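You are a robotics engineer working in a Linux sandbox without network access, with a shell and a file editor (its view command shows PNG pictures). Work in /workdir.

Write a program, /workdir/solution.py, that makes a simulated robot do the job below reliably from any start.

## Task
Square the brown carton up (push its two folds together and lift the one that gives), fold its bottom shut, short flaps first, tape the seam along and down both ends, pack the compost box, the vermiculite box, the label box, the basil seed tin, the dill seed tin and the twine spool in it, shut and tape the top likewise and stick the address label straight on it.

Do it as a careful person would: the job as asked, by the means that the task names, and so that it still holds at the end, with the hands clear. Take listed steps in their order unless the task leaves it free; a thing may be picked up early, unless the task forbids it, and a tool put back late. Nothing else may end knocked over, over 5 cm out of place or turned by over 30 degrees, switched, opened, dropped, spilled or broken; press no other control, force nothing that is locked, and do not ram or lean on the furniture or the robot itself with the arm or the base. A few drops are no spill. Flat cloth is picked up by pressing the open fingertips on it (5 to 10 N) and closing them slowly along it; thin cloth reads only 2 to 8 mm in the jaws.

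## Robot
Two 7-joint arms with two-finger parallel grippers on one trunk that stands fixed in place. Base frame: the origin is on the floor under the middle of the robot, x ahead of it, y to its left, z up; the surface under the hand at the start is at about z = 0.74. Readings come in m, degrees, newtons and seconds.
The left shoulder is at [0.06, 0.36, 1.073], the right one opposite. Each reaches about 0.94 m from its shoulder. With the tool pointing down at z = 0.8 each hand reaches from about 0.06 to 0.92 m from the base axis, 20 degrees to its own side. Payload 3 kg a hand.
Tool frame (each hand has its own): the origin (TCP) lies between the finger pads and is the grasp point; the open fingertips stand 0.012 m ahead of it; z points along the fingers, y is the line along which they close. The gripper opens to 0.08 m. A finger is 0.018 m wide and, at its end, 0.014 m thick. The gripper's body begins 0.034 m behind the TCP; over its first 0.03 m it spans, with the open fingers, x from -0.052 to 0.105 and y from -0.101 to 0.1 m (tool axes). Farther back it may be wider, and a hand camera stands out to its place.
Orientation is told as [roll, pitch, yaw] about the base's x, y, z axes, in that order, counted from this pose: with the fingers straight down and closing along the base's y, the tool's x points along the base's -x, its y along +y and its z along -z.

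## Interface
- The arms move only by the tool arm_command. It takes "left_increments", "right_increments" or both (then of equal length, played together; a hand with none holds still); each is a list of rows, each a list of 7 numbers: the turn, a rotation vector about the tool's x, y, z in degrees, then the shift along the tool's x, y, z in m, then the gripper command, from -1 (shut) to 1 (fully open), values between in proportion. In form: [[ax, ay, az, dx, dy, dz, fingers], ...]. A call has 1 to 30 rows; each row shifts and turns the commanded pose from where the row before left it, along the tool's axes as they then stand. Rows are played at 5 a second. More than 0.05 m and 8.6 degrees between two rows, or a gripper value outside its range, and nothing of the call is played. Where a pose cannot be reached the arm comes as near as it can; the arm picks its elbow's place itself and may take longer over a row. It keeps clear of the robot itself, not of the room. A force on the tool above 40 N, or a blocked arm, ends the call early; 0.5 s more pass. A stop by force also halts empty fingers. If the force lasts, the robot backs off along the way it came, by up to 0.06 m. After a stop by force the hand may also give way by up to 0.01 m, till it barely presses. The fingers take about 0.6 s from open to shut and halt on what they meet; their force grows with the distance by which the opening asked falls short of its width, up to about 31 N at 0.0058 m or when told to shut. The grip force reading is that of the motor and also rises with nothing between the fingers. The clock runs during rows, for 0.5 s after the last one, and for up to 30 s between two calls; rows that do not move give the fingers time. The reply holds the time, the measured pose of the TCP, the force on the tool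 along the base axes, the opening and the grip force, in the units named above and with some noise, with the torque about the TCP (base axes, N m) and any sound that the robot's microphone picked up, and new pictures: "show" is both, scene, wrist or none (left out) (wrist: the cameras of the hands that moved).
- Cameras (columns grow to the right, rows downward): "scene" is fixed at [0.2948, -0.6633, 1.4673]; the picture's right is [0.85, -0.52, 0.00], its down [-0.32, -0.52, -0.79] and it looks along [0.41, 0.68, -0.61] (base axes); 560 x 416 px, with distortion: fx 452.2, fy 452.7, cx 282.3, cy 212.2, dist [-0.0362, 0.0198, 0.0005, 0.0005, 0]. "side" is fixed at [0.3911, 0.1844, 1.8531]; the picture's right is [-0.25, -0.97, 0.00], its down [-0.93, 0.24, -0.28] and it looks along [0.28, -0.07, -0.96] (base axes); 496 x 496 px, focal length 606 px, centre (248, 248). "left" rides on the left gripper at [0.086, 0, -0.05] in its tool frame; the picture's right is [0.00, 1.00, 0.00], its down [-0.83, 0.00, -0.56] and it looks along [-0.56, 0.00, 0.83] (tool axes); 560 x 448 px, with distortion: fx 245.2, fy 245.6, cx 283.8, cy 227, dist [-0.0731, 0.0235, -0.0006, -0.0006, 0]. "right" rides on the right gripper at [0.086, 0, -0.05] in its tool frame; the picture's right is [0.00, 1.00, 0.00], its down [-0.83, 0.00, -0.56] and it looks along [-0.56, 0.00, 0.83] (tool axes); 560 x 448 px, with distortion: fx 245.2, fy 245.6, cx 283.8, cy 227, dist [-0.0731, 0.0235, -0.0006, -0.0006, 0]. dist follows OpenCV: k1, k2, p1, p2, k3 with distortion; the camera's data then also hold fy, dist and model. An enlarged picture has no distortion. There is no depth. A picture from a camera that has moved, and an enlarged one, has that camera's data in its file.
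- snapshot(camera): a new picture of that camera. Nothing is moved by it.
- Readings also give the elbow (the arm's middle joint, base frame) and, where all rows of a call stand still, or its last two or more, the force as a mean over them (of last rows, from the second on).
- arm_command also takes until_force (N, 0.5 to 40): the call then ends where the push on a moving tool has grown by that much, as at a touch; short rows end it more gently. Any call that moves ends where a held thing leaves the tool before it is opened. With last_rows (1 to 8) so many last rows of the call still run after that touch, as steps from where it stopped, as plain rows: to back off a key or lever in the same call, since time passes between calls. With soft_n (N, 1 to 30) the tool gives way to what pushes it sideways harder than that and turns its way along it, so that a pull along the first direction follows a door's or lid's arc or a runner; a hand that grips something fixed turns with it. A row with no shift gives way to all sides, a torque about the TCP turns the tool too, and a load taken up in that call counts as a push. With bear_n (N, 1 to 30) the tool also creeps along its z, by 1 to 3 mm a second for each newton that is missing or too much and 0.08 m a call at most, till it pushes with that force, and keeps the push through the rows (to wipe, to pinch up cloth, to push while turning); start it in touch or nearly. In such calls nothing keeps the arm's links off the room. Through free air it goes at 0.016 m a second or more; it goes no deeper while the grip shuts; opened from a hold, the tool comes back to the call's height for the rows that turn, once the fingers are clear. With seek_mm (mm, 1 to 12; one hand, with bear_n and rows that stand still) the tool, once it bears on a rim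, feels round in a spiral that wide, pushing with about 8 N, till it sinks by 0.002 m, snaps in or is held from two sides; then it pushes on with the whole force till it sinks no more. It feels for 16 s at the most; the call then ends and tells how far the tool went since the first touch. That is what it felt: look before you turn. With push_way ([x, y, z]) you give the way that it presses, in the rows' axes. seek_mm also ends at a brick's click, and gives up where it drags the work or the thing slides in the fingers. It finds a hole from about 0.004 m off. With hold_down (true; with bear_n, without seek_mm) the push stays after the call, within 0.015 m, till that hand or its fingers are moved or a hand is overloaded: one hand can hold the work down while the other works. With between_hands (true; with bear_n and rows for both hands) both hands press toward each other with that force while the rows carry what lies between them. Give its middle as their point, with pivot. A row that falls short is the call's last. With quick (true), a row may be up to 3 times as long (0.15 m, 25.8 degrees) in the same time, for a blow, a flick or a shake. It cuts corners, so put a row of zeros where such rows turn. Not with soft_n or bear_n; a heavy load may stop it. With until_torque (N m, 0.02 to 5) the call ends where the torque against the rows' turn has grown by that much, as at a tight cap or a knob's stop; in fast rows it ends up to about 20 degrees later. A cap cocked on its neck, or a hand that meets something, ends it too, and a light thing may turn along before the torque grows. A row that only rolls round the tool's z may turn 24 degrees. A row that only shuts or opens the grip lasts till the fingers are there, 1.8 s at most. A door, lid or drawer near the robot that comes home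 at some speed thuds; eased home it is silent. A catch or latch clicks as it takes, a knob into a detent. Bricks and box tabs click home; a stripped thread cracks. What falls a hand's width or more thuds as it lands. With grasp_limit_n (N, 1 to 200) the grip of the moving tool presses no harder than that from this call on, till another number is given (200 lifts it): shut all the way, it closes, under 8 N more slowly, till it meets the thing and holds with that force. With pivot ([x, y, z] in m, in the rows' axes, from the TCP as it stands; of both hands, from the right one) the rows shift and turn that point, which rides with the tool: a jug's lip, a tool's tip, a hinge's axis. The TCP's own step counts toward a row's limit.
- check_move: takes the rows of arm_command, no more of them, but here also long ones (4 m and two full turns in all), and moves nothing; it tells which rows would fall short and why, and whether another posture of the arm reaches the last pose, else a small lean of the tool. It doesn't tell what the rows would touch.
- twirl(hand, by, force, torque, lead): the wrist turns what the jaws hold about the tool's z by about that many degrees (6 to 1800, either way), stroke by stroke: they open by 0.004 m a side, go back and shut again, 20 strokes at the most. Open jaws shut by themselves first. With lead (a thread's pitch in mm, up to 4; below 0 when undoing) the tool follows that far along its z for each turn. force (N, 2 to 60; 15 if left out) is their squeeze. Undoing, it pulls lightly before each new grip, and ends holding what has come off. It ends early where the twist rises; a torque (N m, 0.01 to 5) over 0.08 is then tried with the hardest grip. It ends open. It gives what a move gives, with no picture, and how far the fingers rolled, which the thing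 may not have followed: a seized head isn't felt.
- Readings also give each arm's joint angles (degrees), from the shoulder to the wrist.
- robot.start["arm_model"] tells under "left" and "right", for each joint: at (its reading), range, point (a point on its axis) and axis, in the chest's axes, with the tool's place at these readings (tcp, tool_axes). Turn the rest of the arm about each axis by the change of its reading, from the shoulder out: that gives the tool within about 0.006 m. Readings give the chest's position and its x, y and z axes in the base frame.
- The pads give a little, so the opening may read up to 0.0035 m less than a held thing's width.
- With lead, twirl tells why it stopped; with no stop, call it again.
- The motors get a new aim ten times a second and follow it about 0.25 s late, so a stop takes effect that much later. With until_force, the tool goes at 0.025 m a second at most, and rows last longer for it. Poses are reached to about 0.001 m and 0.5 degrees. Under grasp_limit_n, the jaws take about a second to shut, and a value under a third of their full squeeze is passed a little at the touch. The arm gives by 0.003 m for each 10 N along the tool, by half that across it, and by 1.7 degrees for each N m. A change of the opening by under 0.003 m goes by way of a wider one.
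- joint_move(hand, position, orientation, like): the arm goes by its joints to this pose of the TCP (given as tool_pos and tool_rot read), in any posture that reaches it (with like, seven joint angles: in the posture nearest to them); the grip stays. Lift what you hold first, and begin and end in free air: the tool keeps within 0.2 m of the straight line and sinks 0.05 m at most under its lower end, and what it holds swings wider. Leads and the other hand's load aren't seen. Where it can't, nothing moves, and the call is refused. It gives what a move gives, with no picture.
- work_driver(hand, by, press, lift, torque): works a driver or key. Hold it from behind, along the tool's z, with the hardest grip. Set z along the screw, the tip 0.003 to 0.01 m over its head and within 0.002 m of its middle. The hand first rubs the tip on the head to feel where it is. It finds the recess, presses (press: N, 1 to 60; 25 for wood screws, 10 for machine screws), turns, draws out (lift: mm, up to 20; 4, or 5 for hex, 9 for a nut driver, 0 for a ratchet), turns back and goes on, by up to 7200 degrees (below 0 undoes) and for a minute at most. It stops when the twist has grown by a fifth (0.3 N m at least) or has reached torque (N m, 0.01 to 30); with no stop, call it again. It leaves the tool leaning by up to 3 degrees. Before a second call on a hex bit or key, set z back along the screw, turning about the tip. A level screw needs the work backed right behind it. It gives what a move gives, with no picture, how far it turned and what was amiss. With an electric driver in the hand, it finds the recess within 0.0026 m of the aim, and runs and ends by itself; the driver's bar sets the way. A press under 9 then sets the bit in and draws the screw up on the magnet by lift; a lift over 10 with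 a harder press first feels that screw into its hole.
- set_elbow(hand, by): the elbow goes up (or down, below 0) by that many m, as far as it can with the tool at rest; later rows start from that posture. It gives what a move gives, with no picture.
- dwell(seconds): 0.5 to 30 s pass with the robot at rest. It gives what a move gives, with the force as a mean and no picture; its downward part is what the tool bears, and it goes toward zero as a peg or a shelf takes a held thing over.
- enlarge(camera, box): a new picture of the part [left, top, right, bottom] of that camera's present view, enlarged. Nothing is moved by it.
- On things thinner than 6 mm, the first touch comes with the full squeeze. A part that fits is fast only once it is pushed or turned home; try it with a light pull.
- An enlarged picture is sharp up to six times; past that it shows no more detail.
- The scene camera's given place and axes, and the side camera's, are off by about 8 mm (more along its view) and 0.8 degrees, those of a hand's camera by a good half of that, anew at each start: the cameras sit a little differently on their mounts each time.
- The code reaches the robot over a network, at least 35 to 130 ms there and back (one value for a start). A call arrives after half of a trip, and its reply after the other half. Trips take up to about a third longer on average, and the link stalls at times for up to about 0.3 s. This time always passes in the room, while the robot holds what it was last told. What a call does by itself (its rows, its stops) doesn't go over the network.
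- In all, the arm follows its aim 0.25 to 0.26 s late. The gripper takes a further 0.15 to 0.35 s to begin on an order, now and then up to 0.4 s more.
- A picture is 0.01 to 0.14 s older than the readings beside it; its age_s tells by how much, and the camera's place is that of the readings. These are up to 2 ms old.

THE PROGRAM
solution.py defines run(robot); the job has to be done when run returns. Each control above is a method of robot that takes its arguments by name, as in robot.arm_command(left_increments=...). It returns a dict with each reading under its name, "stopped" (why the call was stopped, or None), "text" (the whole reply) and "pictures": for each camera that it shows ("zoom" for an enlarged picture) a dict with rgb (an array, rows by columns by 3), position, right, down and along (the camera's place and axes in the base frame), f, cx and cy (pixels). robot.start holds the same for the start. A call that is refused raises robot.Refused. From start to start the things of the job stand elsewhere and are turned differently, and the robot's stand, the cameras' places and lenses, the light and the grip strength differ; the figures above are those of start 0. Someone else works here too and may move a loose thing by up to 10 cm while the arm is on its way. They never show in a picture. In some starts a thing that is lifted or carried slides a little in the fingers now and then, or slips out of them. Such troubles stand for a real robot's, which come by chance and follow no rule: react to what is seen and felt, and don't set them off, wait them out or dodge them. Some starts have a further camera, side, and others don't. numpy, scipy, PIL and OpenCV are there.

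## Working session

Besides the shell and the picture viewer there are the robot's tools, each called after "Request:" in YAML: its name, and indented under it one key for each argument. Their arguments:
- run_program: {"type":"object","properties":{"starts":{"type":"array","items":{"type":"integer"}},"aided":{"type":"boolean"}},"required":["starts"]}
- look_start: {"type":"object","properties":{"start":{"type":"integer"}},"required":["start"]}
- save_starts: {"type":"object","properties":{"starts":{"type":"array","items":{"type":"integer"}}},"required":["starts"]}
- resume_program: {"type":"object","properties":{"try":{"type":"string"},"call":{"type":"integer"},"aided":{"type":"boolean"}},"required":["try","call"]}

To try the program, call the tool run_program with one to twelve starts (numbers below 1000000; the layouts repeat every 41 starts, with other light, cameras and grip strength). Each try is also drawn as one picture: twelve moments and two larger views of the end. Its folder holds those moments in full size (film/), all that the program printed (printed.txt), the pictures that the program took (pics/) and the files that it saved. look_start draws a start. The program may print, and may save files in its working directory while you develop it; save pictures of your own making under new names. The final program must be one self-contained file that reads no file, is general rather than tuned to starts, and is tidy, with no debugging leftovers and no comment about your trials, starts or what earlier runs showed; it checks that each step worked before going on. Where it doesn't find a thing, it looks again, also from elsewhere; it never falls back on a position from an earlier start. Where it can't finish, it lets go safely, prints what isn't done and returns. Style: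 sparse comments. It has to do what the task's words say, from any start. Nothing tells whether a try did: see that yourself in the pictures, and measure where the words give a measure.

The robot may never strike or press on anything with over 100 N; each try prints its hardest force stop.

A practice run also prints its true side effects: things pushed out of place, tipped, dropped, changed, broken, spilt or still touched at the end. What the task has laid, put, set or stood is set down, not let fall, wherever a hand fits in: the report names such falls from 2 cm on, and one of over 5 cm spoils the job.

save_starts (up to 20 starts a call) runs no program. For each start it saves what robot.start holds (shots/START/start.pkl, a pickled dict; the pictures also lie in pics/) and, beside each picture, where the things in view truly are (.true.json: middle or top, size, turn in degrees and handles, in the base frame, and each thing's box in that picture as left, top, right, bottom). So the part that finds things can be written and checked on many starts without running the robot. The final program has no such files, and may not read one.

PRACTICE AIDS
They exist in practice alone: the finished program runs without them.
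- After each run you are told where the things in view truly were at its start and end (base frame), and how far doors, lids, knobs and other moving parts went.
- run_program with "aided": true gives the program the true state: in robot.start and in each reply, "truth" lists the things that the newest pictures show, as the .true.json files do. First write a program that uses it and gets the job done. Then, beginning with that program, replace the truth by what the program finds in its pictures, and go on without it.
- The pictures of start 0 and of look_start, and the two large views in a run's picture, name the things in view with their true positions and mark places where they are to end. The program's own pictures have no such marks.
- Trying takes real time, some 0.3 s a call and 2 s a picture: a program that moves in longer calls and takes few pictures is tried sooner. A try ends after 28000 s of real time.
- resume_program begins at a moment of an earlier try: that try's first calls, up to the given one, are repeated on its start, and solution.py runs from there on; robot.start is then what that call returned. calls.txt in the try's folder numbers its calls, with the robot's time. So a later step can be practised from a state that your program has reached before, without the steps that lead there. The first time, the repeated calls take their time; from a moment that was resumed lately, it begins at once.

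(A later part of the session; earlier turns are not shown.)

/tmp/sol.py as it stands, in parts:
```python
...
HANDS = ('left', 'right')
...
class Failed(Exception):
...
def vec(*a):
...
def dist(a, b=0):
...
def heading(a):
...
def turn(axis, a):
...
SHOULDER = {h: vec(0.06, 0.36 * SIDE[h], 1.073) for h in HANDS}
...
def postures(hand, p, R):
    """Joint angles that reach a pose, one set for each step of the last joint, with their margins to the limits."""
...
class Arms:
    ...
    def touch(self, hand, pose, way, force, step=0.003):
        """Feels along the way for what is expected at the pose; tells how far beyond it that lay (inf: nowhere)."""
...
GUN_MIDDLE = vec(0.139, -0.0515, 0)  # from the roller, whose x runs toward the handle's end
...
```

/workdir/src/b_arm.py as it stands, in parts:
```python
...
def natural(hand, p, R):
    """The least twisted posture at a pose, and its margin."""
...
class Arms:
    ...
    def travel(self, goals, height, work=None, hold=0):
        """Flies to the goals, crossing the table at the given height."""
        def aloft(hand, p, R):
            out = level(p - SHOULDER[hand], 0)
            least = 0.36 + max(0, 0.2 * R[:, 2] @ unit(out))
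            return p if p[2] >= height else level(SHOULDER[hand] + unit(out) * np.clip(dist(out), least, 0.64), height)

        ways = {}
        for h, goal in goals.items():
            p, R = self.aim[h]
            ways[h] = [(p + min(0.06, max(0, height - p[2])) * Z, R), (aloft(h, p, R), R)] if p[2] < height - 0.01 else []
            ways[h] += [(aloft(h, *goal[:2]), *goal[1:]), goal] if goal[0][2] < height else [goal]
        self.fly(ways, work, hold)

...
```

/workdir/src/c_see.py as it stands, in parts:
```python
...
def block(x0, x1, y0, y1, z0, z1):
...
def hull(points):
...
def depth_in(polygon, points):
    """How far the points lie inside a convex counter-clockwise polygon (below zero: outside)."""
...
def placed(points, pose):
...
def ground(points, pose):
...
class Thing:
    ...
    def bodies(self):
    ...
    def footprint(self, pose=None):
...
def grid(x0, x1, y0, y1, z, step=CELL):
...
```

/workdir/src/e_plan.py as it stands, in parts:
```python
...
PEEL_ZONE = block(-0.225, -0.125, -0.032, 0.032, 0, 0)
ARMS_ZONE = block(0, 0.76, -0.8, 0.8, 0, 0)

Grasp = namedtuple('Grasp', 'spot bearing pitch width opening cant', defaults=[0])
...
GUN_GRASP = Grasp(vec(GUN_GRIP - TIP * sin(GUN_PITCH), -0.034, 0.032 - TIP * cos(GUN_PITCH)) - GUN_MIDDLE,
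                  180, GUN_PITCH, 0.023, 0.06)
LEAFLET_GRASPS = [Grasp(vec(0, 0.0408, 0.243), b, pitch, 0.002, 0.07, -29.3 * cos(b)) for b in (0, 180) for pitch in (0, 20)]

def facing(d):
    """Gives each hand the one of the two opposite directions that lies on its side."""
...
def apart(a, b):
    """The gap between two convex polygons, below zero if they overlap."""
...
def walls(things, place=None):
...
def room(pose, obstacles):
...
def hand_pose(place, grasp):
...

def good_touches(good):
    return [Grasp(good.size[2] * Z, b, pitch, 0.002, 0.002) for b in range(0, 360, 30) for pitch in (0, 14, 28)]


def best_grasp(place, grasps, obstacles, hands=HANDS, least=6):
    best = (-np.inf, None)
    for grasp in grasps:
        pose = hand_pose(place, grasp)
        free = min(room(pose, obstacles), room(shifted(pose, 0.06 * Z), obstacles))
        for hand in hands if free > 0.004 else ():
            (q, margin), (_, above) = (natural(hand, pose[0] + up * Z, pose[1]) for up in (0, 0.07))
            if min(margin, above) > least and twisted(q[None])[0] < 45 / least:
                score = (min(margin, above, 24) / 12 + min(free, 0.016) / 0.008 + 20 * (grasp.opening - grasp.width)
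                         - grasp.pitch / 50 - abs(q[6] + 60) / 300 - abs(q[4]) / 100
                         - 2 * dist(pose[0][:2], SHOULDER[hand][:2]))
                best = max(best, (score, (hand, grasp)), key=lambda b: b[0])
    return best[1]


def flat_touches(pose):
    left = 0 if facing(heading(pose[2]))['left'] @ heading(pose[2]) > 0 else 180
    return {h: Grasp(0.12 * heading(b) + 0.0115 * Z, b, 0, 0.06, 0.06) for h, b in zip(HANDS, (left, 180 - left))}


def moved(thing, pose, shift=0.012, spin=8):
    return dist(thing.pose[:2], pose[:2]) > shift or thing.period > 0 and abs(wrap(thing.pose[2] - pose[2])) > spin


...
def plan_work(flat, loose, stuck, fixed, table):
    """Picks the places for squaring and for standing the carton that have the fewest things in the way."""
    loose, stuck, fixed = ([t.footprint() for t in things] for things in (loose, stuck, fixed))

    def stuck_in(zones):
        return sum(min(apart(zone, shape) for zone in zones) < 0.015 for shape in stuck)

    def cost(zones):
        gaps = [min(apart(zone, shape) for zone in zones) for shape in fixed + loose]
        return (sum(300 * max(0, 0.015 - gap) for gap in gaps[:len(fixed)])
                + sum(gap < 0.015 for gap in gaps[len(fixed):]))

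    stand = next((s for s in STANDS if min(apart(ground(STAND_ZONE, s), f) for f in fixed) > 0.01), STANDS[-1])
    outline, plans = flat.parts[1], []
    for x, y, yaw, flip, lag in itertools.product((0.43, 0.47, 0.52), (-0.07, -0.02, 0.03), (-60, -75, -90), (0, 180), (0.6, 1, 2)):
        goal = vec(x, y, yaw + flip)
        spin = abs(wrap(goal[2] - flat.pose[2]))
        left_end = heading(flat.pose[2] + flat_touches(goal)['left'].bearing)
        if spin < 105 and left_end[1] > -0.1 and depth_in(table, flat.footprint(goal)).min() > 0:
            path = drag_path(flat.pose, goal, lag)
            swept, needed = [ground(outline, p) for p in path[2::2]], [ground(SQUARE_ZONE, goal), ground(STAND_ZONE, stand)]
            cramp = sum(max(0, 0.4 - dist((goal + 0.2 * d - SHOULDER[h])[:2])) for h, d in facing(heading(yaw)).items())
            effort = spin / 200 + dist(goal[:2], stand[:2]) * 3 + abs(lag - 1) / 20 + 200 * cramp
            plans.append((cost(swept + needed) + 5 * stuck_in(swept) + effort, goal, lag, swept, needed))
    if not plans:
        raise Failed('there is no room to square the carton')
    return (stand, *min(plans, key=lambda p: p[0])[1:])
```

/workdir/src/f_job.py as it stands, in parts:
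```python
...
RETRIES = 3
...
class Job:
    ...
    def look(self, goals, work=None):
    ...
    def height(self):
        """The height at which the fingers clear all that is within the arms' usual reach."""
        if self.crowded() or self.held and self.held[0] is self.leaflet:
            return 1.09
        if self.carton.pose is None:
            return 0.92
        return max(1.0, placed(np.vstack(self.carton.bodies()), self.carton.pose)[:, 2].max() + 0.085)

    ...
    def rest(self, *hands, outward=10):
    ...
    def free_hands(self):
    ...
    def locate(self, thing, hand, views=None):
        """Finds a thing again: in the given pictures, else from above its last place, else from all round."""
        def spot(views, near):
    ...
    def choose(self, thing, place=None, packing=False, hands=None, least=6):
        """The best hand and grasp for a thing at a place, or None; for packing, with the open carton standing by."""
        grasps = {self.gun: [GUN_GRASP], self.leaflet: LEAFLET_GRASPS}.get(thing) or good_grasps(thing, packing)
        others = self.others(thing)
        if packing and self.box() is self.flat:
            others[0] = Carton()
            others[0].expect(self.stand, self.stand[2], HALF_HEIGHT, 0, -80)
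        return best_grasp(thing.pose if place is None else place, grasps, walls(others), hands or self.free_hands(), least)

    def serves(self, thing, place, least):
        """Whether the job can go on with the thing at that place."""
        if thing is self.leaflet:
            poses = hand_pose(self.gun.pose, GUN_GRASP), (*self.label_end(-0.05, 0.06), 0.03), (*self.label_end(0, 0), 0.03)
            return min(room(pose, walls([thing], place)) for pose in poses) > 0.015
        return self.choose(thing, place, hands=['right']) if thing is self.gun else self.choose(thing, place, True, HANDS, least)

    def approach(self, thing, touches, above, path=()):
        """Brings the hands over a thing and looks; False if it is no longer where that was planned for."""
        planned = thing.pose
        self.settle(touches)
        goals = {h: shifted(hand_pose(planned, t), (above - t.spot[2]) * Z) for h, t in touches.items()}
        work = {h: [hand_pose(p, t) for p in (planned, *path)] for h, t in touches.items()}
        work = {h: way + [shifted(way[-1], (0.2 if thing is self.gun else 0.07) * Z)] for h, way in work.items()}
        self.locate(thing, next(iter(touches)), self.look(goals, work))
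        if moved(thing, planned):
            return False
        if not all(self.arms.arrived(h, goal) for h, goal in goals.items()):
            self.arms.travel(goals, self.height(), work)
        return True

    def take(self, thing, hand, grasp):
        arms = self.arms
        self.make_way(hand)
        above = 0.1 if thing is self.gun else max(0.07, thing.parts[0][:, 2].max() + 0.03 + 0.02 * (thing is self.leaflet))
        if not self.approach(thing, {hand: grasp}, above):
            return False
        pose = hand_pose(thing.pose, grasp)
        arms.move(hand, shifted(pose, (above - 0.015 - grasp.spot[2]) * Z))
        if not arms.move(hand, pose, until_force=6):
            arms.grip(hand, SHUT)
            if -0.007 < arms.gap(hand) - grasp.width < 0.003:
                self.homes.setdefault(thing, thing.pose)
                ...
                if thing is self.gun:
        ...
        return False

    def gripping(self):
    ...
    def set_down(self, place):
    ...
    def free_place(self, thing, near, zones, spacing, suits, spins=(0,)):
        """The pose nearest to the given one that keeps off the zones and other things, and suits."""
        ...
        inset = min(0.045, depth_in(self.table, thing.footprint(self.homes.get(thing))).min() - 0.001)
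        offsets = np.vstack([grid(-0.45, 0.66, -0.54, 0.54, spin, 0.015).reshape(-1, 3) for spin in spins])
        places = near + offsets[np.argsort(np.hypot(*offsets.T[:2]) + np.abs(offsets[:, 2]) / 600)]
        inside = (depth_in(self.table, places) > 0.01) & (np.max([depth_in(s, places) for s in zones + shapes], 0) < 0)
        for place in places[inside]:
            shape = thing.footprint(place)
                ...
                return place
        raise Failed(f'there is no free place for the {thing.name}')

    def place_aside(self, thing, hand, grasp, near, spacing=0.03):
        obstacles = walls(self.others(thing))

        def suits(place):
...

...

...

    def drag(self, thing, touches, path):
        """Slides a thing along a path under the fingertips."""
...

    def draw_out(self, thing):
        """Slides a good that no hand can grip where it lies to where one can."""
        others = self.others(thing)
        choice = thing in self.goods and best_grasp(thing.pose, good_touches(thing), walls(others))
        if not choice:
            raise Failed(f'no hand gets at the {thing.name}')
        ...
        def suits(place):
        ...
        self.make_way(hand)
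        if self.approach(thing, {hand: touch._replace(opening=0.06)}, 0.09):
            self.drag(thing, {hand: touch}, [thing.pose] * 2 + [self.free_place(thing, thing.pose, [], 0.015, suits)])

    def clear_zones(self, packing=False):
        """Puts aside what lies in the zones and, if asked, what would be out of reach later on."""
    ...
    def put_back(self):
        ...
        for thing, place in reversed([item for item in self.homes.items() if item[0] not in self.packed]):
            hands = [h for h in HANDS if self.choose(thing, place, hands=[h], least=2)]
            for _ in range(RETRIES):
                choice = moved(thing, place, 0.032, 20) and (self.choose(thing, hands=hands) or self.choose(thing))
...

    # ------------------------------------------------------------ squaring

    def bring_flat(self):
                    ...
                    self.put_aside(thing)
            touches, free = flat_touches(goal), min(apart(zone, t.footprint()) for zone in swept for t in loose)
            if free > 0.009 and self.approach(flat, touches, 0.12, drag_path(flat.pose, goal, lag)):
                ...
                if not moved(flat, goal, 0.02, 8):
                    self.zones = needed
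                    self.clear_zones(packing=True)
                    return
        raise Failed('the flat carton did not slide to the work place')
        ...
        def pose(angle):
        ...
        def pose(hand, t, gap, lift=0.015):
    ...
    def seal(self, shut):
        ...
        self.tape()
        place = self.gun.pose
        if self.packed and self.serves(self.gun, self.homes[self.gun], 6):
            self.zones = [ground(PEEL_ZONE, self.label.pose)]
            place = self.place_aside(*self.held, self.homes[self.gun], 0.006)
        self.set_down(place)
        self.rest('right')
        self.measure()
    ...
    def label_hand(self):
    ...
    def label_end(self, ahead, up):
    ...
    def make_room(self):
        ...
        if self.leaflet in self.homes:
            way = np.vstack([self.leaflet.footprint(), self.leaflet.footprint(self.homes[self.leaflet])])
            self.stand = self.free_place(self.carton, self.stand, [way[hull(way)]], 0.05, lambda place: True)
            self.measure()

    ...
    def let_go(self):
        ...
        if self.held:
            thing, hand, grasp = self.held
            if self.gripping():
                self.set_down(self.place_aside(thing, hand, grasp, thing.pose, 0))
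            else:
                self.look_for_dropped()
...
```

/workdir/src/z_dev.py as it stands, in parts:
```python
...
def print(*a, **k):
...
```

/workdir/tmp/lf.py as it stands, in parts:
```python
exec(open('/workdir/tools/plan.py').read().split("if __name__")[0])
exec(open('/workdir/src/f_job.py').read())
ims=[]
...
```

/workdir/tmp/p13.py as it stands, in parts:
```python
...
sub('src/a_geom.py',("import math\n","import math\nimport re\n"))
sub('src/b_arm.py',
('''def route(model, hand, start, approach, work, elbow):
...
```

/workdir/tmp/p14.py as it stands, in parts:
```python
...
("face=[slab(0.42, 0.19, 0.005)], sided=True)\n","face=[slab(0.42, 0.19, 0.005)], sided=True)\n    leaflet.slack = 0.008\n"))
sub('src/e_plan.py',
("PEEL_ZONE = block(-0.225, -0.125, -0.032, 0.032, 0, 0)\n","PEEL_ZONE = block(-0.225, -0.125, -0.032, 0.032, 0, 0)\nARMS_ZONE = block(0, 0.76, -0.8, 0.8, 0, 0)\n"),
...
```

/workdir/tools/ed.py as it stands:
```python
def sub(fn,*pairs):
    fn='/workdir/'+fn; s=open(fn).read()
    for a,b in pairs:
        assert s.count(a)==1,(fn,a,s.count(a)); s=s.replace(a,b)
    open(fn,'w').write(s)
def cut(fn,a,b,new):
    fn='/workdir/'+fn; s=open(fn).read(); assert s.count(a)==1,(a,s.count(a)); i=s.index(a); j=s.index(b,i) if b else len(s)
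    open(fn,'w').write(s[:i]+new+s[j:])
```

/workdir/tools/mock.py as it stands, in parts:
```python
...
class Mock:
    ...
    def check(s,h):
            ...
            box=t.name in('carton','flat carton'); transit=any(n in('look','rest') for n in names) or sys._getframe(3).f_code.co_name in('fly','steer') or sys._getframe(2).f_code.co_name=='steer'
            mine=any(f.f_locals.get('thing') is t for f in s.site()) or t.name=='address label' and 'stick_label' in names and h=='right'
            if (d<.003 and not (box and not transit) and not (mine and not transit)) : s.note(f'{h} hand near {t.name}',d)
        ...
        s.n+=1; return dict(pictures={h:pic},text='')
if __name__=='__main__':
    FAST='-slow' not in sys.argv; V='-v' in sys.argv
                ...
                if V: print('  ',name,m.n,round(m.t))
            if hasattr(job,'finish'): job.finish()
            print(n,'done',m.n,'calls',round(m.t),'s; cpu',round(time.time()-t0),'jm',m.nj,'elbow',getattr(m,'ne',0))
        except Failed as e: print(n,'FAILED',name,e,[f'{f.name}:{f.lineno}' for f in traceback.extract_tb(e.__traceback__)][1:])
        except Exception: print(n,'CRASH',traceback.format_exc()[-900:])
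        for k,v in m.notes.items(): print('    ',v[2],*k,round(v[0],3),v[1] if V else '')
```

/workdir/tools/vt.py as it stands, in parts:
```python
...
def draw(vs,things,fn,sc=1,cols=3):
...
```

```bash
cd /workdir; cat > tmp/p15.py <<'P'
from ed import *
cut('src/e_plan.py','def good_touches(good):','def best_grasp','''def touches_on(spot, gap):
    return [Grasp(spot, b, pitch, gap, gap) for b in range(0, 360, 30) for pitch in (0, 14, 28)]


''')
sub('src/e_plan.py',("LEAFLET_GRASPS =","GUN_HUB = vec(0.1036, -0.06, 0.053) - GUN_MIDDLE\nLEAFLET_GRASPS ="))
sub('src/f_job.py',
('''        """Slides a good that no hand can grip where it lies to where one can."""
        others = self.others(thing)
        choice = thing in self.goods and best_grasp(thing.pose, good_touches(thing), walls(others))
''','''        """Slides a thing that no hand can grip where it lies to where one can."""
        others = self.others(thing)
        touches = touches_on(GUN_HUB, 0.03) if thing is self.gun else touches_on(thing.parts[0].max(0) * Z, 0.002)
        choice = thing is not self.leaflet and best_grasp(thing.pose, touches, walls(others))
'''),
('''touch._replace(opening=0.06)}, 0.09):
''','''touch._replace(opening=0.06)}, touch.spot[2] + 0.06):
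            self.homes.setdefault(thing, thing.pose)
'''),
("        return best_grasp(thing.pose if place is None else place, grasps, walls(others), hands or self.free_hands(), least)",
"""        hands = hands or ([self.label_hand()] if thing is self.leaflet else self.free_hands())
        return best_grasp(thing.pose if place is None else place, grasps, walls(others), hands, least)"""),
("        above = 0.1 if thing is self.gun else max(0.07, thing.parts[0][:, 2].max() + 0.03 + 0.02 * (thing is self.leaflet))\n",
 "        above = 0.1 if thing is self.gun else max(0.07, grasp.spot[2] + 0.04 + 0.02 * (thing is self.leaflet))\n"),
("        self.locate(thing, next(iter(touches)), self.look(goals, work))\n",
"""        if thing is self.leaflet:
            self.locate(thing, None)
            self.rest(*HANDS)
        else:
            self.locate(thing, next(iter(touches)), self.look(goals, work))
"""),
("            hands = [h for h in HANDS if self.choose(thing, place, hands=[h], least=2)]\n",
 "            hands = ['left' if place[1] > 0 else 'right']\n"),
)
cut('src/f_job.py',"        for place in places[inside]:","        raise Failed(f'there is no free place","""        for spacing, inset in ((spacing, inset), (min(spacing, 0.012), inset - np.ptp(thing.parts[0]) / 7)):
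            for place in places[inside]:
                shape = thing.footprint(place)
                if (depth_in(self.table, shape).min() > inset and all(apart(shape, zone) > 0.02 for zone in zones)
                        and all(apart(shape, s) > spacing for s in shapes) and suits(place)):
                    return place
""")
P
PYTHONPATH=tools python3 tmp/p15.py; export OMP_NUM_THREADS=1; (python3 tools/mock.py -v 1 19 > tmp/m1.txt &  python3 tools/mock.py -v 31 33 > tmp/m2.txt; wait); cut -c1-220 tmp/m1.txt tmp/m2.txt | grep -v '^   [a-z]'
```

```text
1 CRASH Traceback (most recent call last):
  File "/workdir/tools/mock.py", line 160, in <module>
    step()
    ~~~~^^
  File "/tmp/sol.py", line 1921, in stick_label
    self.make_room()
    ~~~~~~~~~~~~~~^^
  File "/tmp/sol.py", line 1915, in make_room
    self.stand = self.free_place(self.carton, self.stand, [way[hull(way)]], 0.05, lambda place: True)
                 ~~~~~~~~~~~~~~~^^^^^^^^^^^^^^^^^^^^^^^^^^^^^^^^^^^^^^^^^^^^^^^^^^^^^^^^^^^^^^^^^^^^^
  File "/tmp/sol.py", line 1379, in free_place
    for spacing, inset in ((spacing, inset), (min(spacing, 0.012), inset - np.ptp(thing.parts[0]) / 7)):
                                                                                  ~~~~~~~~~~~^^^
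TypeError: 'NoneType' object is not subscriptable

     148 square_up:1560>raise_wall:1548 right ARM near carton -0.026 
     176 <lambda>:1959>seal:1738>shut_bottom:1665>splay:1638 right margin j4 4.667 (array([ 0.354, -0.109,  0.953]), array([ 20., -24.,  29., 169.,  31.,  12., -15.]))
     177 <lambda>:1959>seal:1738>shut_bottom:1665>splay:1639 right margin j4 4.667 (array([ 0.354, -0.109,  0.953]), array([ 20., -24.,  29., 169.,  31.,  12., -15.]))
     191 <lambda>:1959>seal:1738>shut_bottom:1669>fold_pair:1659 arms close w6/w7 0.037 
     205 <lambda>:1959>seal:1742>take:1316>approach:1305 arms close body/fing 0.006 
     206 <lambda>:1959>seal:1742>take:1316>approach:1305 arms close body/body -0.001 
     206 <lambda>:1959>seal:1742>take:1316>approach:1305 arms close w7/fore 0.001 
     210 <lambda>:1959>seal:1742>take:1319 arms close body/fore 0.005 
     211 <lambda>:1959>seal:1742>take:1320 arms close body/fore -0.004 
     212 <lambda>:1959>seal:1742>take:1321 arms close body/fore -0.001 
     214 <lambda>:1959>seal:1742>take:1327 arms close body/fore -0.004 
     215 <lambda>:1959>seal:1746>tape:1777>rest:1170 arms close w7/fore 0.011 
     215 <lambda>:1959>seal:1746>tape:1777>rest:1170 arms close body/body -0.004 
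     215 <lambda>:1959>seal:1746>tape:1777>rest:1170 gun/hand near other arm -0.045 
     215 <lambda>:1959>seal:1746>tape:1777>rest:1170 arms close w7/body 0.002 
     412 <lambda>:1961>seal:1738>shut_top:1729 arms close fing/body 0.048 
     421 <lambda>:1961>seal:1742>take:1316>approach:1305 arms close w7/body 0.028 
     422 <lambda>:1961>seal:1742>take:1316>approach:1305 arms close w7/fore 0.016 
     422 <lambda>:1961>seal:1742>take:1316>approach:1305 arms close w6/fore 0.018 
     423 <lambda>:1961>seal:1742>take:1316>approach:1305 arms close w6/elbow 0.013 
     426 <lambda>:1961>seal:1742>take:1319 arms close w6/elbow 0.01 
     427 <lambda>:1961>seal:1742>take:1320 arms close w6/elbow 0.005 
     428 <lambda>:1961>seal:1742>take:1321 arms close w6/elbow 0.009 
     430 <lambda>:1961>seal:1742>take:1327 arms close w6/elbow 0.006 
     431 <lambda>:1961>seal:1746>tape:1777>rest:1170 arms close w6/elbow 0.018 
     431 <lambda>:1961>seal:1746>tape:1777>rest:1170 arms close w7/fore 0.049 
     431 <lambda>:1961>seal:1746>tape:1777>rest:1170 arms close body/body 0.046 
     431 <lambda>:1961>seal:1746>tape:1777>rest:1170 arms close w7/body 0.018 
     431 <lambda>:1961>seal:1746>tape:1777>rest:1170 gun/hand near other arm -0.022 
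19 CRASH Traceback (most recent call last):
  File "/workdir/tools/mock.py", line 160, in <module>
    step()
    ~~~~^^
  File "/tmp/sol.py", line 1921, in stick_label
    self.make_room()
    ~~~~~~~~~~~~~~^^
  File "/tmp/sol.py", line 1915, in make_room
    self.stand = self.free_place(self.carton, self.stand, [way[hull(way)]], 0.05, lambda place: True)
                 ~~~~~~~~~~~~~~~^^^^^^^^^^^^^^^^^^^^^^^^^^^^^^^^^^^^^^^^^^^^^^^^^^^^^^^^^^^^^^^^^^^^^
  File "/tmp/sol.py", line 1379, in free_place
    for spacing, inset in ((spacing, inset), (min(spacing, 0.012), inset - np.ptp(thing.parts[0]) / 7)):
                                                                                  ~~~~~~~~~~~^^^
TypeError: 'NoneType' object is not subscriptable

     146 square_up:1560>raise_wall:1548 right ARM near carton -0.026 
     173 <lambda>:1959>seal:1738>shut_bottom:1665>splay:1638 right margin j4 4.667 (array([ 0.354, -0.109,  0.953]), array([ 20., -24.,  29., 169.,  31.,  12., -15.]))
     174 <lambda>:1959>seal:1738>shut_bottom:1665>splay:1639 right margin j4 4.667 (array([ 0.354, -0.109,  0.953]), array([ 20., -24.,  29., 169.,  31.,  12., -15.]))
     188 <lambda>:1959>seal:1738>shut_bottom:1669>fold_pair:1659 arms close w6/w7 0.037 
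     203 <lambda>:1959>seal:1742>take:1316>approach:1305 arms close body/fing 0.022 
     203 <lambda>:1959>seal:1742>take:1316>approach:1305 arms close body/body -0.001 
     204 <lambda>:1959>seal:1742>take:1316>approach:1305 arms close w7/fore -0.002 
     207 <lambda>:1959>seal:1742>take:1319 arms close w7/fore -0.001 
     208 <lambda>:1959>seal:1742>take:1320 arms close body/fore -0.009 
     209 <lambda>:1959>seal:1742>take:1321 arms close body/fore -0.008 
     211 <lambda>:1959>seal:1742>take:1327 arms close body/fore -0.01 
     211 <lambda>:1959>seal:1742>take:1327 arms close w7/fore -0.002 
     212 <lambda>:1959>seal:1746>tape:1777>rest:1170 arms close w7/fore 0.0 
     212 <lambda>:1959>seal:1746>tape:1777>rest:1170 arms close body/body -0.001 
     212 <lambda>:1959>seal:1746>tape:1777>rest:1170 gun/hand near other arm -0.04 
     212 <lambda>:1959>seal:1746>tape:1777>rest:1170 arms close w7/body 0.006 
     399 <lambda>:1961>seal:1738>shut_top:1701>fold_pair:1659 arms close w7/w6 0.048 
     401 <lambda>:1961>seal:1738>shut_top:1701>fold_pair:1661 arms close w7/w6 0.048 
     416 <lambda>:1961>seal:1738>shut_top:1729 arms close fing/body 0.048 
     417 <lambda>:1961>seal:1738>shut_top:1731>hold_flaps:1684 arms close w6/w6 0.048 
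     418 <lambda>:1961>seal:1738>shut_top:1731>hold_flaps:1685 arms close w6/w6 0.048 
     419 <lambda>:1961>seal:1738>shut_top:1732 arms close w6/w6 0.048 
     425 <lambda>:1961>seal:1742>take:1316>approach:1305 arms close w7/body 0.037 
     426 <lambda>:1961>seal:1742>take:1316>approach:1305 arms close w7/fore 0.027 
     427 <lambda>:1961>seal:1742>take:1316>approach:1305 arms close w6/elbow 0.002 
     430 <lambda>:1961>seal:1742>take:1319 arms close w6/elbow -0.0 
     431 <lambda>:1961>seal:1742>take:1320 arms close w6/elbow -0.002 
     431 <lambda>:1961>seal:1742>take:1320 arms close w7/fore 0.004 
     432 <lambda>:1961>seal:1742>take:1321 arms close w7/fore 0.004 
     434 <lambda>:1961>seal:1742>take:1327 arms close w6/elbow -0.002 
     435 <lambda>:1961>seal:1746>tape:1777>rest:1170 arms close w6/elbow 0.006 
     435 <lambda>:1961>seal:1746>tape:1777>rest:1170 arms close w7/fore 0.036 
     435 <lambda>:1961>seal:1746>tape:1777>rest:1170 arms close body/body 0.048 
     435 <lambda>:1961>seal:1746>tape:1777>rest:1170 arms close w7/body 0.022 
     435 <lambda>:1961>seal:1746>tape:1777>rest:1170 gun/hand near other arm -0.016 
31 CRASH Traceback (most recent call last):
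  File "/workdir/tools/mock.py", line 160, in <module>
    step()
    ~~~~^^
  File "/tmp/sol.py", line 1921, in stick_label
    self.make_room()
    ~~~~~~~~~~~~~~^^
  File "/tmp/sol.py", line 1915, in make_room
    self.stand = self.free_place(self.carton, self.stand, [way[hull(way)]], 0.05, lambda place: True)
                 ~~~~~~~~~~~~~~~^^^^^^^^^^^^^^^^^^^^^^^^^^^^^^^^^^^^^^^^^^^^^^^^^^^^^^^^^^^^^^^^^^^^^
  File "/tmp/sol.py", line 1379, in free_place
    for spacing, inset in ((spacing, inset), (min(spacing, 0.012), inset - np.ptp(thing.parts[0]) / 7)):
                                                                                  ~~~~~~~~~~~^^^
TypeError: 'NoneType' object is not subscriptable

     140 square_up:1560>raise_wall:1548 right ARM near carton -0.026 
     166 <lambda>:1959>seal:1738>shut_bottom:1665>splay:1638 right margin j4 4.667 (array([ 0.354, -0.109,  0.953]), array([ 20., -24.,  29., 169.,  31.,  12., -15.]))
     167 <lambda>:1959>seal:1738>shut_bottom:1665>splay:1639 right margin j4 4.667 (array([ 0.354, -0.109,  0.953]), array([ 20., -24.,  29., 169.,  31.,  12., -15.]))
     181 <lambda>:1959>seal:1738>shut_bottom:1669>fold_pair:1659 arms close w6/w7 0.035 
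     195 <lambda>:1959>seal:1742>take:1316>approach:1305 arms close w7/body -0.014 
     196 <lambda>:1959>seal:1742>take:1316>approach:1305 arms close body/fing 0.0 
     196 <lambda>:1959>seal:1742>take:1316>approach:1305 arms close body/body 0.002 
     197 <lambda>:1959>seal:1742>take:1316>approach:1305 arms close body/w6 0.004 
     200 <lambda>:1959>seal:1742>take:1319 arms close body/w6 0.003 
     201 <lambda>:1959>seal:1742>take:1320 arms close body/w6 0.009 
     201 <lambda>:1959>seal:1742>take:1320 right ARM near carton -0.017 
     201 <lambda>:1959>seal:1742>take:1320 arms close fing/fore 0.017 
     202 <lambda>:1959>seal:1742>take:1321 right ARM near carton -0.017 
     202 <lambda>:1959>seal:1742>take:1321 arms close fing/fore 0.017 
     204 <lambda>:1959>seal:1742>take:1327 arms close body/w6 0.003 
     205 <lambda>:1959>seal:1746>tape:1777>rest:1170 arms close body/w6 0.01 
     205 <lambda>:1959>seal:1746>tape:1777>rest:1170 arms close w7/w6 0.011 
     205 <lambda>:1959>seal:1746>tape:1777>rest:1170 arms close body/body -0.013 
     205 <lambda>:1959>seal:1746>tape:1777>rest:1170 gun/hand near other arm -0.018 
     205 <lambda>:1959>seal:1746>tape:1777>rest:1170 arms close w7/body -0.021 
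     261 <lambda>:1959>seal:1751>set_down:1364 right ARM near carton -0.024 
     405 <lambda>:1961>seal:1738>shut_top:1729 arms close fing/body 0.048 
     414 <lambda>:1961>seal:1742>take:1316>approach:1305 arms close w7/body 0.003 
     415 <lambda>:1961>seal:1742>take:1316>approach:1305 arms close body/body 0.034 
     416 <lambda>:1961>seal:1742>take:1316>approach:1305 arms close body/w6 0.039 
     419 <lambda>:1961>seal:1742>take:1319 arms close body/w6 0.029 
     420 <lambda>:1961>seal:1742>take:1320 arms close body/w6 0.004 
     421 <lambda>:1961>seal:1742>take:1321 arms close body/w6 0.004 
     423 <lambda>:1961>seal:1742>take:1327 arms close body/w6 0.008 
     424 <lambda>:1961>seal:1746>tape:1777>rest:1170 arms close w7/w6 0.034 
     424 <lambda>:1961>seal:1746>tape:1777>rest:1170 arms close w7/body -0.008 
33 FAILED square the carton the right arm cannot reach there ['square_up:1559', 'bring_flat:1476', 'approach:1305', 'look:1155', 'travel:425', 'fly:407', 'steer:379']
     75 square_up:1559>bring_flat:1474>put_aside:1401>set_down:1369 right margin j4 4.925 (array([ 0.384, -0.396,  0.831]), array([ -24.,   -3.,   19.,  169.,    4.,   13., -173.]))
```

```bash
cd /workdir; cat > tmp/p16.py <<'P'
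from ed import *
sub('src/e_plan.py',("ARMS_ZONE =","GUN_ZONE = block(0.53, 0.84, -0.5, -0.3, 0, 0)\nARMS_ZONE ="))
cut('src/f_job.py','    def serves(self','    def approach(self','''    def serves(self, thing, place, least=14):
        """Whether the job can go on with the thing at that place."""
        if thing is self.leaflet:
            poses = hand_pose(self.gun.pose, GUN_GRASP), (*self.label_end(-0.05, 0.06), 0.03), (*self.label_end(0, 0), 0.03)
            return min(room(pose, walls([thing], place)) for pose in poses) > 0.015
        if thing is self.gun:
            return place[1] < -0.2 and self.choose(thing, place, hands=['right'])
        return self.choose(thing, place, True, HANDS, least)

''')
cut('src/f_job.py','    def place_aside(self','    def drag(self','''    def put_down(self, near, spacing, then=None):
        """Sets the held thing down where it serves the job or, if a hand is named, where that one can take it."""
        thing, hand, grasp = self.held
        obstacles = walls(self.others(thing))

        def suits(place):
            least = 6 if dist(place, self.homes[thing]) < 0.04 or thing is self.leaflet else 14
            return (best_grasp(place, [grasp], obstacles, [hand], least)
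                    and (self.choose(thing, place, hands=[then]) if then else self.serves(thing, place)))

        self.set_down(self.free_place(thing, near, self.zones, spacing, suits, range(-90, 91, 15) if thing.period else (0,)))

    def put_aside(self, thing):
        choice = thing is self.gun and self.choose(thing, hands=['right']) or self.choose(thing)
        if choice is None:
            self.draw_out(thing)
        elif self.take(thing, *choice):
            self.put_down(thing.pose, 0.03, 'right' if thing is self.gun and choice[0] == 'left' else None)

''')
cut('src/f_job.py','    def clear_zones(self','    # ------------------------------------------------------------ squaring','''    def clear_zones(self, things):
        """Puts aside what lies in the zones or would be out of reach later on."""
        for _ in range(16):
            blocking = [t for t in things if min(apart(zone, t.footprint()) for zone in self.zones) < 0.01
                        or not self.serves(t, t.pose, 6)]
            if not blocking:
                return
            self.put_aside(next(filter(self.choose, blocking), blocking[0]))
        raise Failed('the work place could not be cleared')

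    def put_back(self):
        self.zones = []
        for thing, place in reversed([item for item in self.homes.items() if item[0] not in self.packed]):
            hand = 'left' if place[1] > 0 else 'right'
            for _ in range(RETRIES + 1):
                choice = moved(thing, place, 0.032, 20) and (self.choose(thing, hands=[hand]) or self.choose(thing))
                if choice and self.take(thing, *choice):
                    self.put_down(place, 0.006, hand)
            if moved(thing, place, 0.045, 28):
                raise Failed(f'the {thing.name} is not back in its place')
        self.rest(*HANDS)

''')
sub('src/f_job.py',
('''                    self.zones = needed
                    self.clear_zones(packing=True)
''','''                    if self.gun.pose[1] > 0:
                        self.zones = needed + [ground(GUN_ZONE, (0, 0, 0))]
                        self.clear_zones(self.goods)
                    self.zones = needed
                    self.clear_zones(loose)
'''),
('''        place = self.gun.pose
        if self.packed and self.serves(self.gun, self.homes[self.gun], 6):
            self.zones = [ground(PEEL_ZONE, self.label.pose)]
            place = self.place_aside(*self.held, self.homes[self.gun], 0.006)
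        self.set_down(place)
''','''        if self.packed and self.homes[self.gun][1] < 0:
            self.zones = [ground(PEEL_ZONE, self.label.pose)]
            self.put_down(self.homes[self.gun], 0.006)
        else:
            self.set_down(self.gun.pose)
'''),
('''            thing, hand, grasp = self.held
            if self.gripping():
                self.set_down(self.place_aside(thing, hand, grasp, thing.pose, 0))
''','''            if self.gripping():
                self.put_down(self.held[0].pose, 0, self.held[1])
'''),
("np.ptp(thing.parts[0]) / 7","np.ptp(thing.bodies()[0]) / 7"),
("self.free_place(self.carton, self.stand, [way[hull(way)]], 0.05, lambda place: True)","self.free_place(self.carton, vec(0.62, -0.12, -90), [way[hull(way)]], 0.04, lambda place: True)"),
)
P
PYTHONPATH=tools python3 tmp/p16.py; sed -i 's/for k,v in m.notes.items(): print(/for k,v in m.notes.items():\n            if not (k[1].startswith("arms close") and v[0]>.03 or "raise_wall" in k[0] and "ARM" in k[1] or "splay" in k[0] and "j4" in k[1]): print(/' tools/mock.py; export OMP_NUM_THREADS=1; (python3 tools/mock.py -v 1 19 > tmp/m1.txt &  python3 tools/mock.py -v 31 > tmp/m2.txt; TRACE=bring_flat python3 tools/mock.py -v 33 | tail -5 >> tmp/m2.txt; wait); cut -c1-220 tmp/m1.txt tmp/m2.txt | grep -v '^   [a-z]'
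```

```text
1 FAILED stick the label on the left arm cannot reach there ['stick_label:1944', 'travel:425', 'fly:407', 'steer:379']
     577 stick_label:1929>make_room:1924>measure:1272>tumble:1597 left wrist spin -102.222 [  52.   15.    0.  146.  102.    1. -105.]
     578 stick_label:1929>make_room:1924>measure:1272>tumble:1600 left wrist spin -100.177 [  52.   15.    1.  145.  100.    1. -102.]
     592 stick_label:1930>peel_label:1911 left hand near address label -0.003 
     593 stick_label:1930>peel_label:1912 left hand near address label -0.004 
     594 stick_label:1930>peel_label:1914 left hand near address label -0.002 
19 FAILED square the carton there is no free place for the tape gun ['square_up:1567', 'bring_flat:1488', 'clear_zones:1449', 'put_aside:1407', 'put_down:1400', 'free_place:1388']
31 FAILED square the carton there is no free place for the tape gun ['square_up:1567', 'bring_flat:1488', 'clear_zones:1449', 'put_aside:1407', 'put_down:1400', 'free_place:1388']
       74 set_down 1370 r [ 0.384 -0.396  0.761] [-8, 18, -3, 165, -18, -2, -157]
       75 set_down 1372 r [ 0.384 -0.396  0.831] [-24, -3, 19, 169, 4, 13, -173]
       77 look 1156 l [0.542 0.006 0.872] [20, 25, 17, 117, -11, 39, 45]
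33 FAILED square the carton the right arm cannot reach there ['square_up:1567', 'bring_flat:1481', 'approach:1308', 'look:1156', 'travel:425', 'fly:407', 'steer:379']
     75 7>bring_flat:1479>put_aside:1407>put_down:1400>set_down:1372 right margin j4 4.925 (array([ 0.384, -0.396,  0.831]), array([ -24.,   -3.,   19.,  169.,    4.,   13., -173.]))
```

```bash
cd /workdir; python3 - <<'P'
s=open('tools/mock.py').read()
s=s.replace("        except Failed as e: print(n,'FAILED'","        except Failed as e: draw(job,n); print(n,'FAILED'")
s=s.replace("if __name__=='__main__':","""def draw(j,n):
    S=420; px=lambda p:(int((0.8-p[1])*S),int((1.15-p[0])*S)); im=np.full((int(1.15*S),int(1.6*S),3),255,np.uint8)
    poly=lambda P,c:cv2.polylines(im,[np.array([px(p) for p in P])],True,c,1,cv2.LINE_AA)
    poly(j.table,(0,160,0))
    for z in j.zones: poly(z,(255,120,0))
    for t in j.others():
        for b in t.bodies(): poly(ground(b,t.pose),(0,0,255) if t is j.gun else (0,0,0))
        cv2.putText(im,t.name[:4],px(t.pose),0,.35,(200,0,0))
    for h in HANDS: cv2.circle(im,px(SHOULDER[h]),int(.08*S),(0,0,0)); cv2.circle(im,px(j.arms.place(h)),5,(200,0,200),-1)
    cv2.putText(im,str(n),(5,20),0,.7,(0,0,0)); cv2.imwrite(f'/workdir/tmp/d{n}.png',im)
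_route=route
def route(model,hand,start,approach,work,bias):
    r=_route(model,hand,start,approach,work,bias)
    if r[1] is None: print('    no posture',hand,[(i,len(approach),p.round(2).tolist(),R[:,2].round(1).tolist()) for i,(p,R) in enumerate(approach) if not len(postures(hand,p,R)[0])][:2])
    return r
if __name__=='__main__':""")
s=s.replace("            if hasattr(job,'finish'): job.finish()","            draw(job,n)")
open('tools/mock.py','w').write(s)
P
cat > tools/mf.sh <<'E'
#!/bin/bash
# mf.sh A B C D: mock with notes, final top views -> tmp/a.png
cd /workdir; export OMP_NUM_THREADS=1
echo $@ | tr ' ' '\n' | xargs -P2 -I{} sh -c 'python3 tools/mock.py -v {} > tmp/mock_{}.txt 2>&1'
for n in $@; do cut -c1-230 tmp/mock_$n.txt | grep -v '^   [a-z]'; done
python3 - $@ <<'P'
import sys,cv2,numpy as np
I=[cv2.imread(f'/workdir/tmp/d{n}.png') for n in sys.argv[1:]]; I+=[I[0]*0+255]*(len(I)%2)
cv2.imwrite('/workdir/tmp/a.png',cv2.resize(np.vstack([np.hstack(I[i:i+2]) for i in range(0,len(I),2)]),None,fx=.8,fy=.8,interpolation=cv2.INTER_AREA))
P
E
chmod +x tools/mf.sh; tools/mf.sh 1 19 31 33 | grep -v near
```

```text
    no posture left [(37, 45, [0.62, -0.21, 1.0], [-0.1, -0.0, -1.0]), (38, 45, [0.62, -0.23, 1.0], [-0.1, -0.0, -1.0])]
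    no posture left [(71, 85, [0.62, -0.19, 1.0], [-0.1, -0.0, -1.0]), (72, 85, [0.62, -0.2, 1.0], [-0.1, -0.0, -1.0])]
1 FAILED stick the label on the left arm cannot reach there ['stick_label:1944', 'travel:425', 'fly:407', 'steer:379']
     577 stick_label:1929>make_room:1924>measure:1272>tumble:1597 left wrist spin -102.222 [  52.   15.    0.  146.  102.    1. -105.]
     578 stick_label:1929>make_room:1924>measure:1272>tumble:1600 left wrist spin -100.177 [  52.   15.    1.  145.  100.    1. -102.]
19 FAILED square the carton there is no free place for the tape gun ['square_up:1567', 'bring_flat:1488', 'clear_zones:1449', 'put_aside:1407', 'put_down:1400', 'free_place:1388']
31 FAILED square the carton there is no free place for the tape gun ['square_up:1567', 'bring_flat:1488', 'clear_zones:1449', 'put_aside:1407', 'put_down:1400', 'free_place:1388']
    no posture right [(35, 39, [0.78, 0.01, 0.87], [0.0, 0.0, -1.0]), (36, 39, [0.78, 0.01, 0.87], [0.0, 0.0, -1.0])]
33 FAILED square the carton the right arm cannot reach there ['square_up:1567', 'bring_flat:1481', 'approach:1308', 'look:1156', 'travel:425', 'fly:407', 'steer:379']
     75 7>bring_flat:1479>put_aside:1407>put_down:1400>set_down:1372 right margin j4 4.925 (array([ 0.384, -0.396,  0.831]), array([ -24.,   -3.,   19.,  169.,    4.,   13., -173.]))
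```

View /workdir/tmp/a.png

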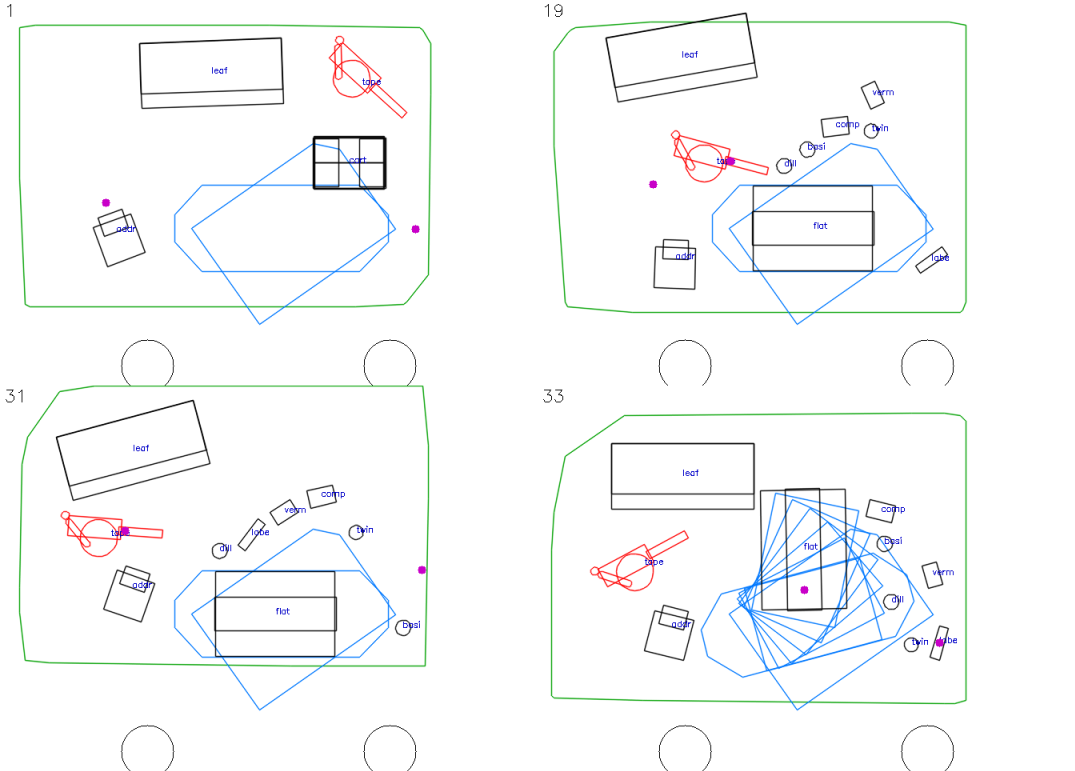

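```bash
cd /workdir; cat > tmp/p17.py <<'P'
from ed import *
sub('src/e_plan.py',("GUN_ZONE = block(0.53, 0.84, -0.5, -0.3, 0, 0)\n",""),
("heading(flat.pose[2] + flat_touches(goal)['left'].bearing)","facing(heading(goal[2]))['left'] @ turn(Z, goal[2] - flat.pose[2])"))
cut('src/e_plan.py','def flat_touches(pose):','def moved(','''def flat_touches(start, goal):
    """Where the fingertips lie on the flat carton to slide it: as near its middle as both hands can reach."""
    left = 0 if facing(heading(goal[2]))['left'] @ heading(goal[2]) > 0 else 180
    pairs = [{h: Grasp(0.12 * heading(b) + vec(off, 0, 0.0115), b, 0, 0.06, 0.06) for h, b in zip(HANDS, (left, 180 - left))}
             for off in (0, 0.025, -0.025, 0.045, -0.045)]
    return min(pairs, key=lambda pair: max(0.765, *[dist(placed(t.spot, start)[:2], SHOULDER[h][:2]) for h, t in pair.items()]))


''')
sub('src/b_arm.py',
("""            ways[h] = [(p + min(0.06, max(0, height - p[2])) * Z, R), (aloft(h, p, R), R)] if p[2] < height - 0.01 else []
""","""            lift = next((up for up in (0.06, 0.03) if natural(h, p + up * Z, R)[1] > 5), 0)
            ways[h] = [(p + min(lift, height - p[2]) * Z, R), (aloft(h, p, R), R)] if p[2] < height - 0.01 else []
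"""))
sub('src/f_job.py',
('''                    if self.gun.pose[1] > 0:
                        self.zones = needed + [ground(GUN_ZONE, (0, 0, 0))]
                        self.clear_zones(self.goods)
''',''),
("flat_touches(goal),","flat_touches(flat.pose, goal),"),
("grid(-0.45, 0.66, -0.54, 0.54, spin, 0.015)","grid(-0.45, 0.66, -0.69, 0.69, spin, 0.015)"),
("            return 1.09\n","            return 1.09 if self.carton.pose is None else 1.135\n"),
('''            way = np.vstack([self.leaflet.footprint(), self.leaflet.footprint(self.homes[self.leaflet])])
            self.stand = self.free_place(self.carton, vec(0.62, -0.12, -90), [way[hull(way)]], 0.04, lambda place: True)
''','''            zone = self.leaflet.footprint(self.homes[self.leaflet] + 0.02 * X)
            self.stand = self.free_place(self.carton, vec(0.6, 0.03, -90), [zone], 0.04, lambda place: True)
'''))
P
PYTHONPATH=tools python3 tmp/p17.py; sed -i "s/and 'stick_label' in names and h=='right'/and 'peel_label' in names/" tools/mock.py; tools/mf.sh 1 19 31 33
```

```text
1 FAILED stick the label on the label is not on the carton ['stick_label:1961']
     151 >clear_zones:1452>put_aside:1410>put_down:1403>set_down:1370 right hand near tape gun 0.003 
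     530 stick_label:1929>make_room:1924>measure:1275>tumble:1597 left wrist spin -102.222 [  52.   15.    0.  146.  102.    1. -105.]
     531 stick_label:1929>make_room:1924>measure:1275>tumble:1600 left wrist spin -100.177 [  52.   15.    1.  145.  100.    1. -102.]
19 FAILED stick the label on the label is not on the carton ['stick_label:1961']
     516 stick_label:1929>make_room:1924>measure:1275>tumble:1597 left wrist spin -102.222 [  52.   15.    0.  146.  102.    1. -105.]
     517 stick_label:1929>make_room:1924>measure:1275>tumble:1600 left wrist spin -100.177 [  52.   15.    1.  145.  100.    1. -102.]
31 FAILED square the carton there is no free place for the tape gun ['square_up:1567', 'bring_flat:1488', 'clear_zones:1452', 'put_aside:1410', 'put_down:1403', 'free_place:1391']
33 FAILED stick the label on the label is not on the carton ['stick_label:1961']
     75 7>bring_flat:1482>put_aside:1410>put_down:1403>set_down:1375 right margin j4 4.925 (array([ 0.384, -0.396,  0.831]), array([ -24.,   -3.,   19.,  169.,    4.,   13., -173.]))
     77 square_up:1567>bring_flat:1484>approach:1311 right margin j4 4.59 (array([ 0.384, -0.396,  0.861]), array([ -22.,  -10.,   18.,  169.,    9.,   21., -177.]))
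     77 square_up:1567>bring_flat:1484>approach:1311 arms close body/body 0.024 
     77 square_up:1567>bring_flat:1484>approach:1311 arms close w7/w6 -0.034 
     77 square_up:1567>bring_flat:1484>approach:1311 arms close w7/fore 0.029 
     80 square_up:1567>bring_flat:1485>drag:1415 arms close w7/w6 0.03 
     80 square_up:1567>bring_flat:1485>drag:1415 arms close w7/fore 0.029 
     81 square_up:1567>bring_flat:1485>drag:1418 arms close w7/fore 0.029 
     81 square_up:1567>bring_flat:1485>drag:1418 arms close w7/w6 0.03 
     83 square_up:1567>bring_flat:1485>drag:1420 arms close w7/fore 0.029 
     83 square_up:1567>bring_flat:1485>drag:1420 arms close w7/w6 0.03 
     112 67>bring_flat:1488>clear_zones:1452>put_aside:1409>take:1326 right margin j7 0.115 (array([0.605, 0.277, 0.772]), array([  19.,   94.,   70.,   47.,  -67.,   50., -209.]))
     113 67>bring_flat:1488>clear_zones:1452>put_aside:1409>take:1327 right margin j7 0.115 (array([0.605, 0.277, 0.772]), array([  19.,   94.,   70.,   47.,  -67.,   50., -209.]))
     115 67>bring_flat:1488>clear_zones:1452>put_aside:1409>take:1333 right margin j7 1.458 (array([0.605, 0.277, 0.792]), array([  18.,   92.,   71.,   50.,  -67.,   51., -208.]))
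     162 square_up:1568>raise_wall:1557 left margin j4 4.474 (array([0.405, 0.223, 0.878]), array([-93.,  28.,  96., 170.,  -9.,   5., -65.]))
     163 square_up:1568>raise_wall:1558>rest:1174 left margin j4 4.286 (array([0.405, 0.223, 0.908]), array([-106.,   30.,  109.,  170.,  -11.,   12.,  -61.]))
     177 stand_up:1617>tumble:1595 left margin j4 2.502 (array([0.39 , 0.206, 0.979]), array([ -30.,  -84.,   75.,  171.,  100.,   64., -109.]))
     179 stand_up:1617>tumble:1597 left margin j4 2.741 (array([0.391, 0.201, 0.939]), array([ -31.,  -81.,   85.,  171.,  111.,   61., -111.]))
     507 stick_label:1929>make_room:1924>measure:1275>tumble:1597 left wrist spin -102.222 [  52.   15.    0.  146.  102.    1. -105.]
     508 stick_label:1929>make_room:1924>measure:1275>tumble:1600 left wrist spin -100.177 [  52.   15.    1.  145.  100.    1. -102.]
```

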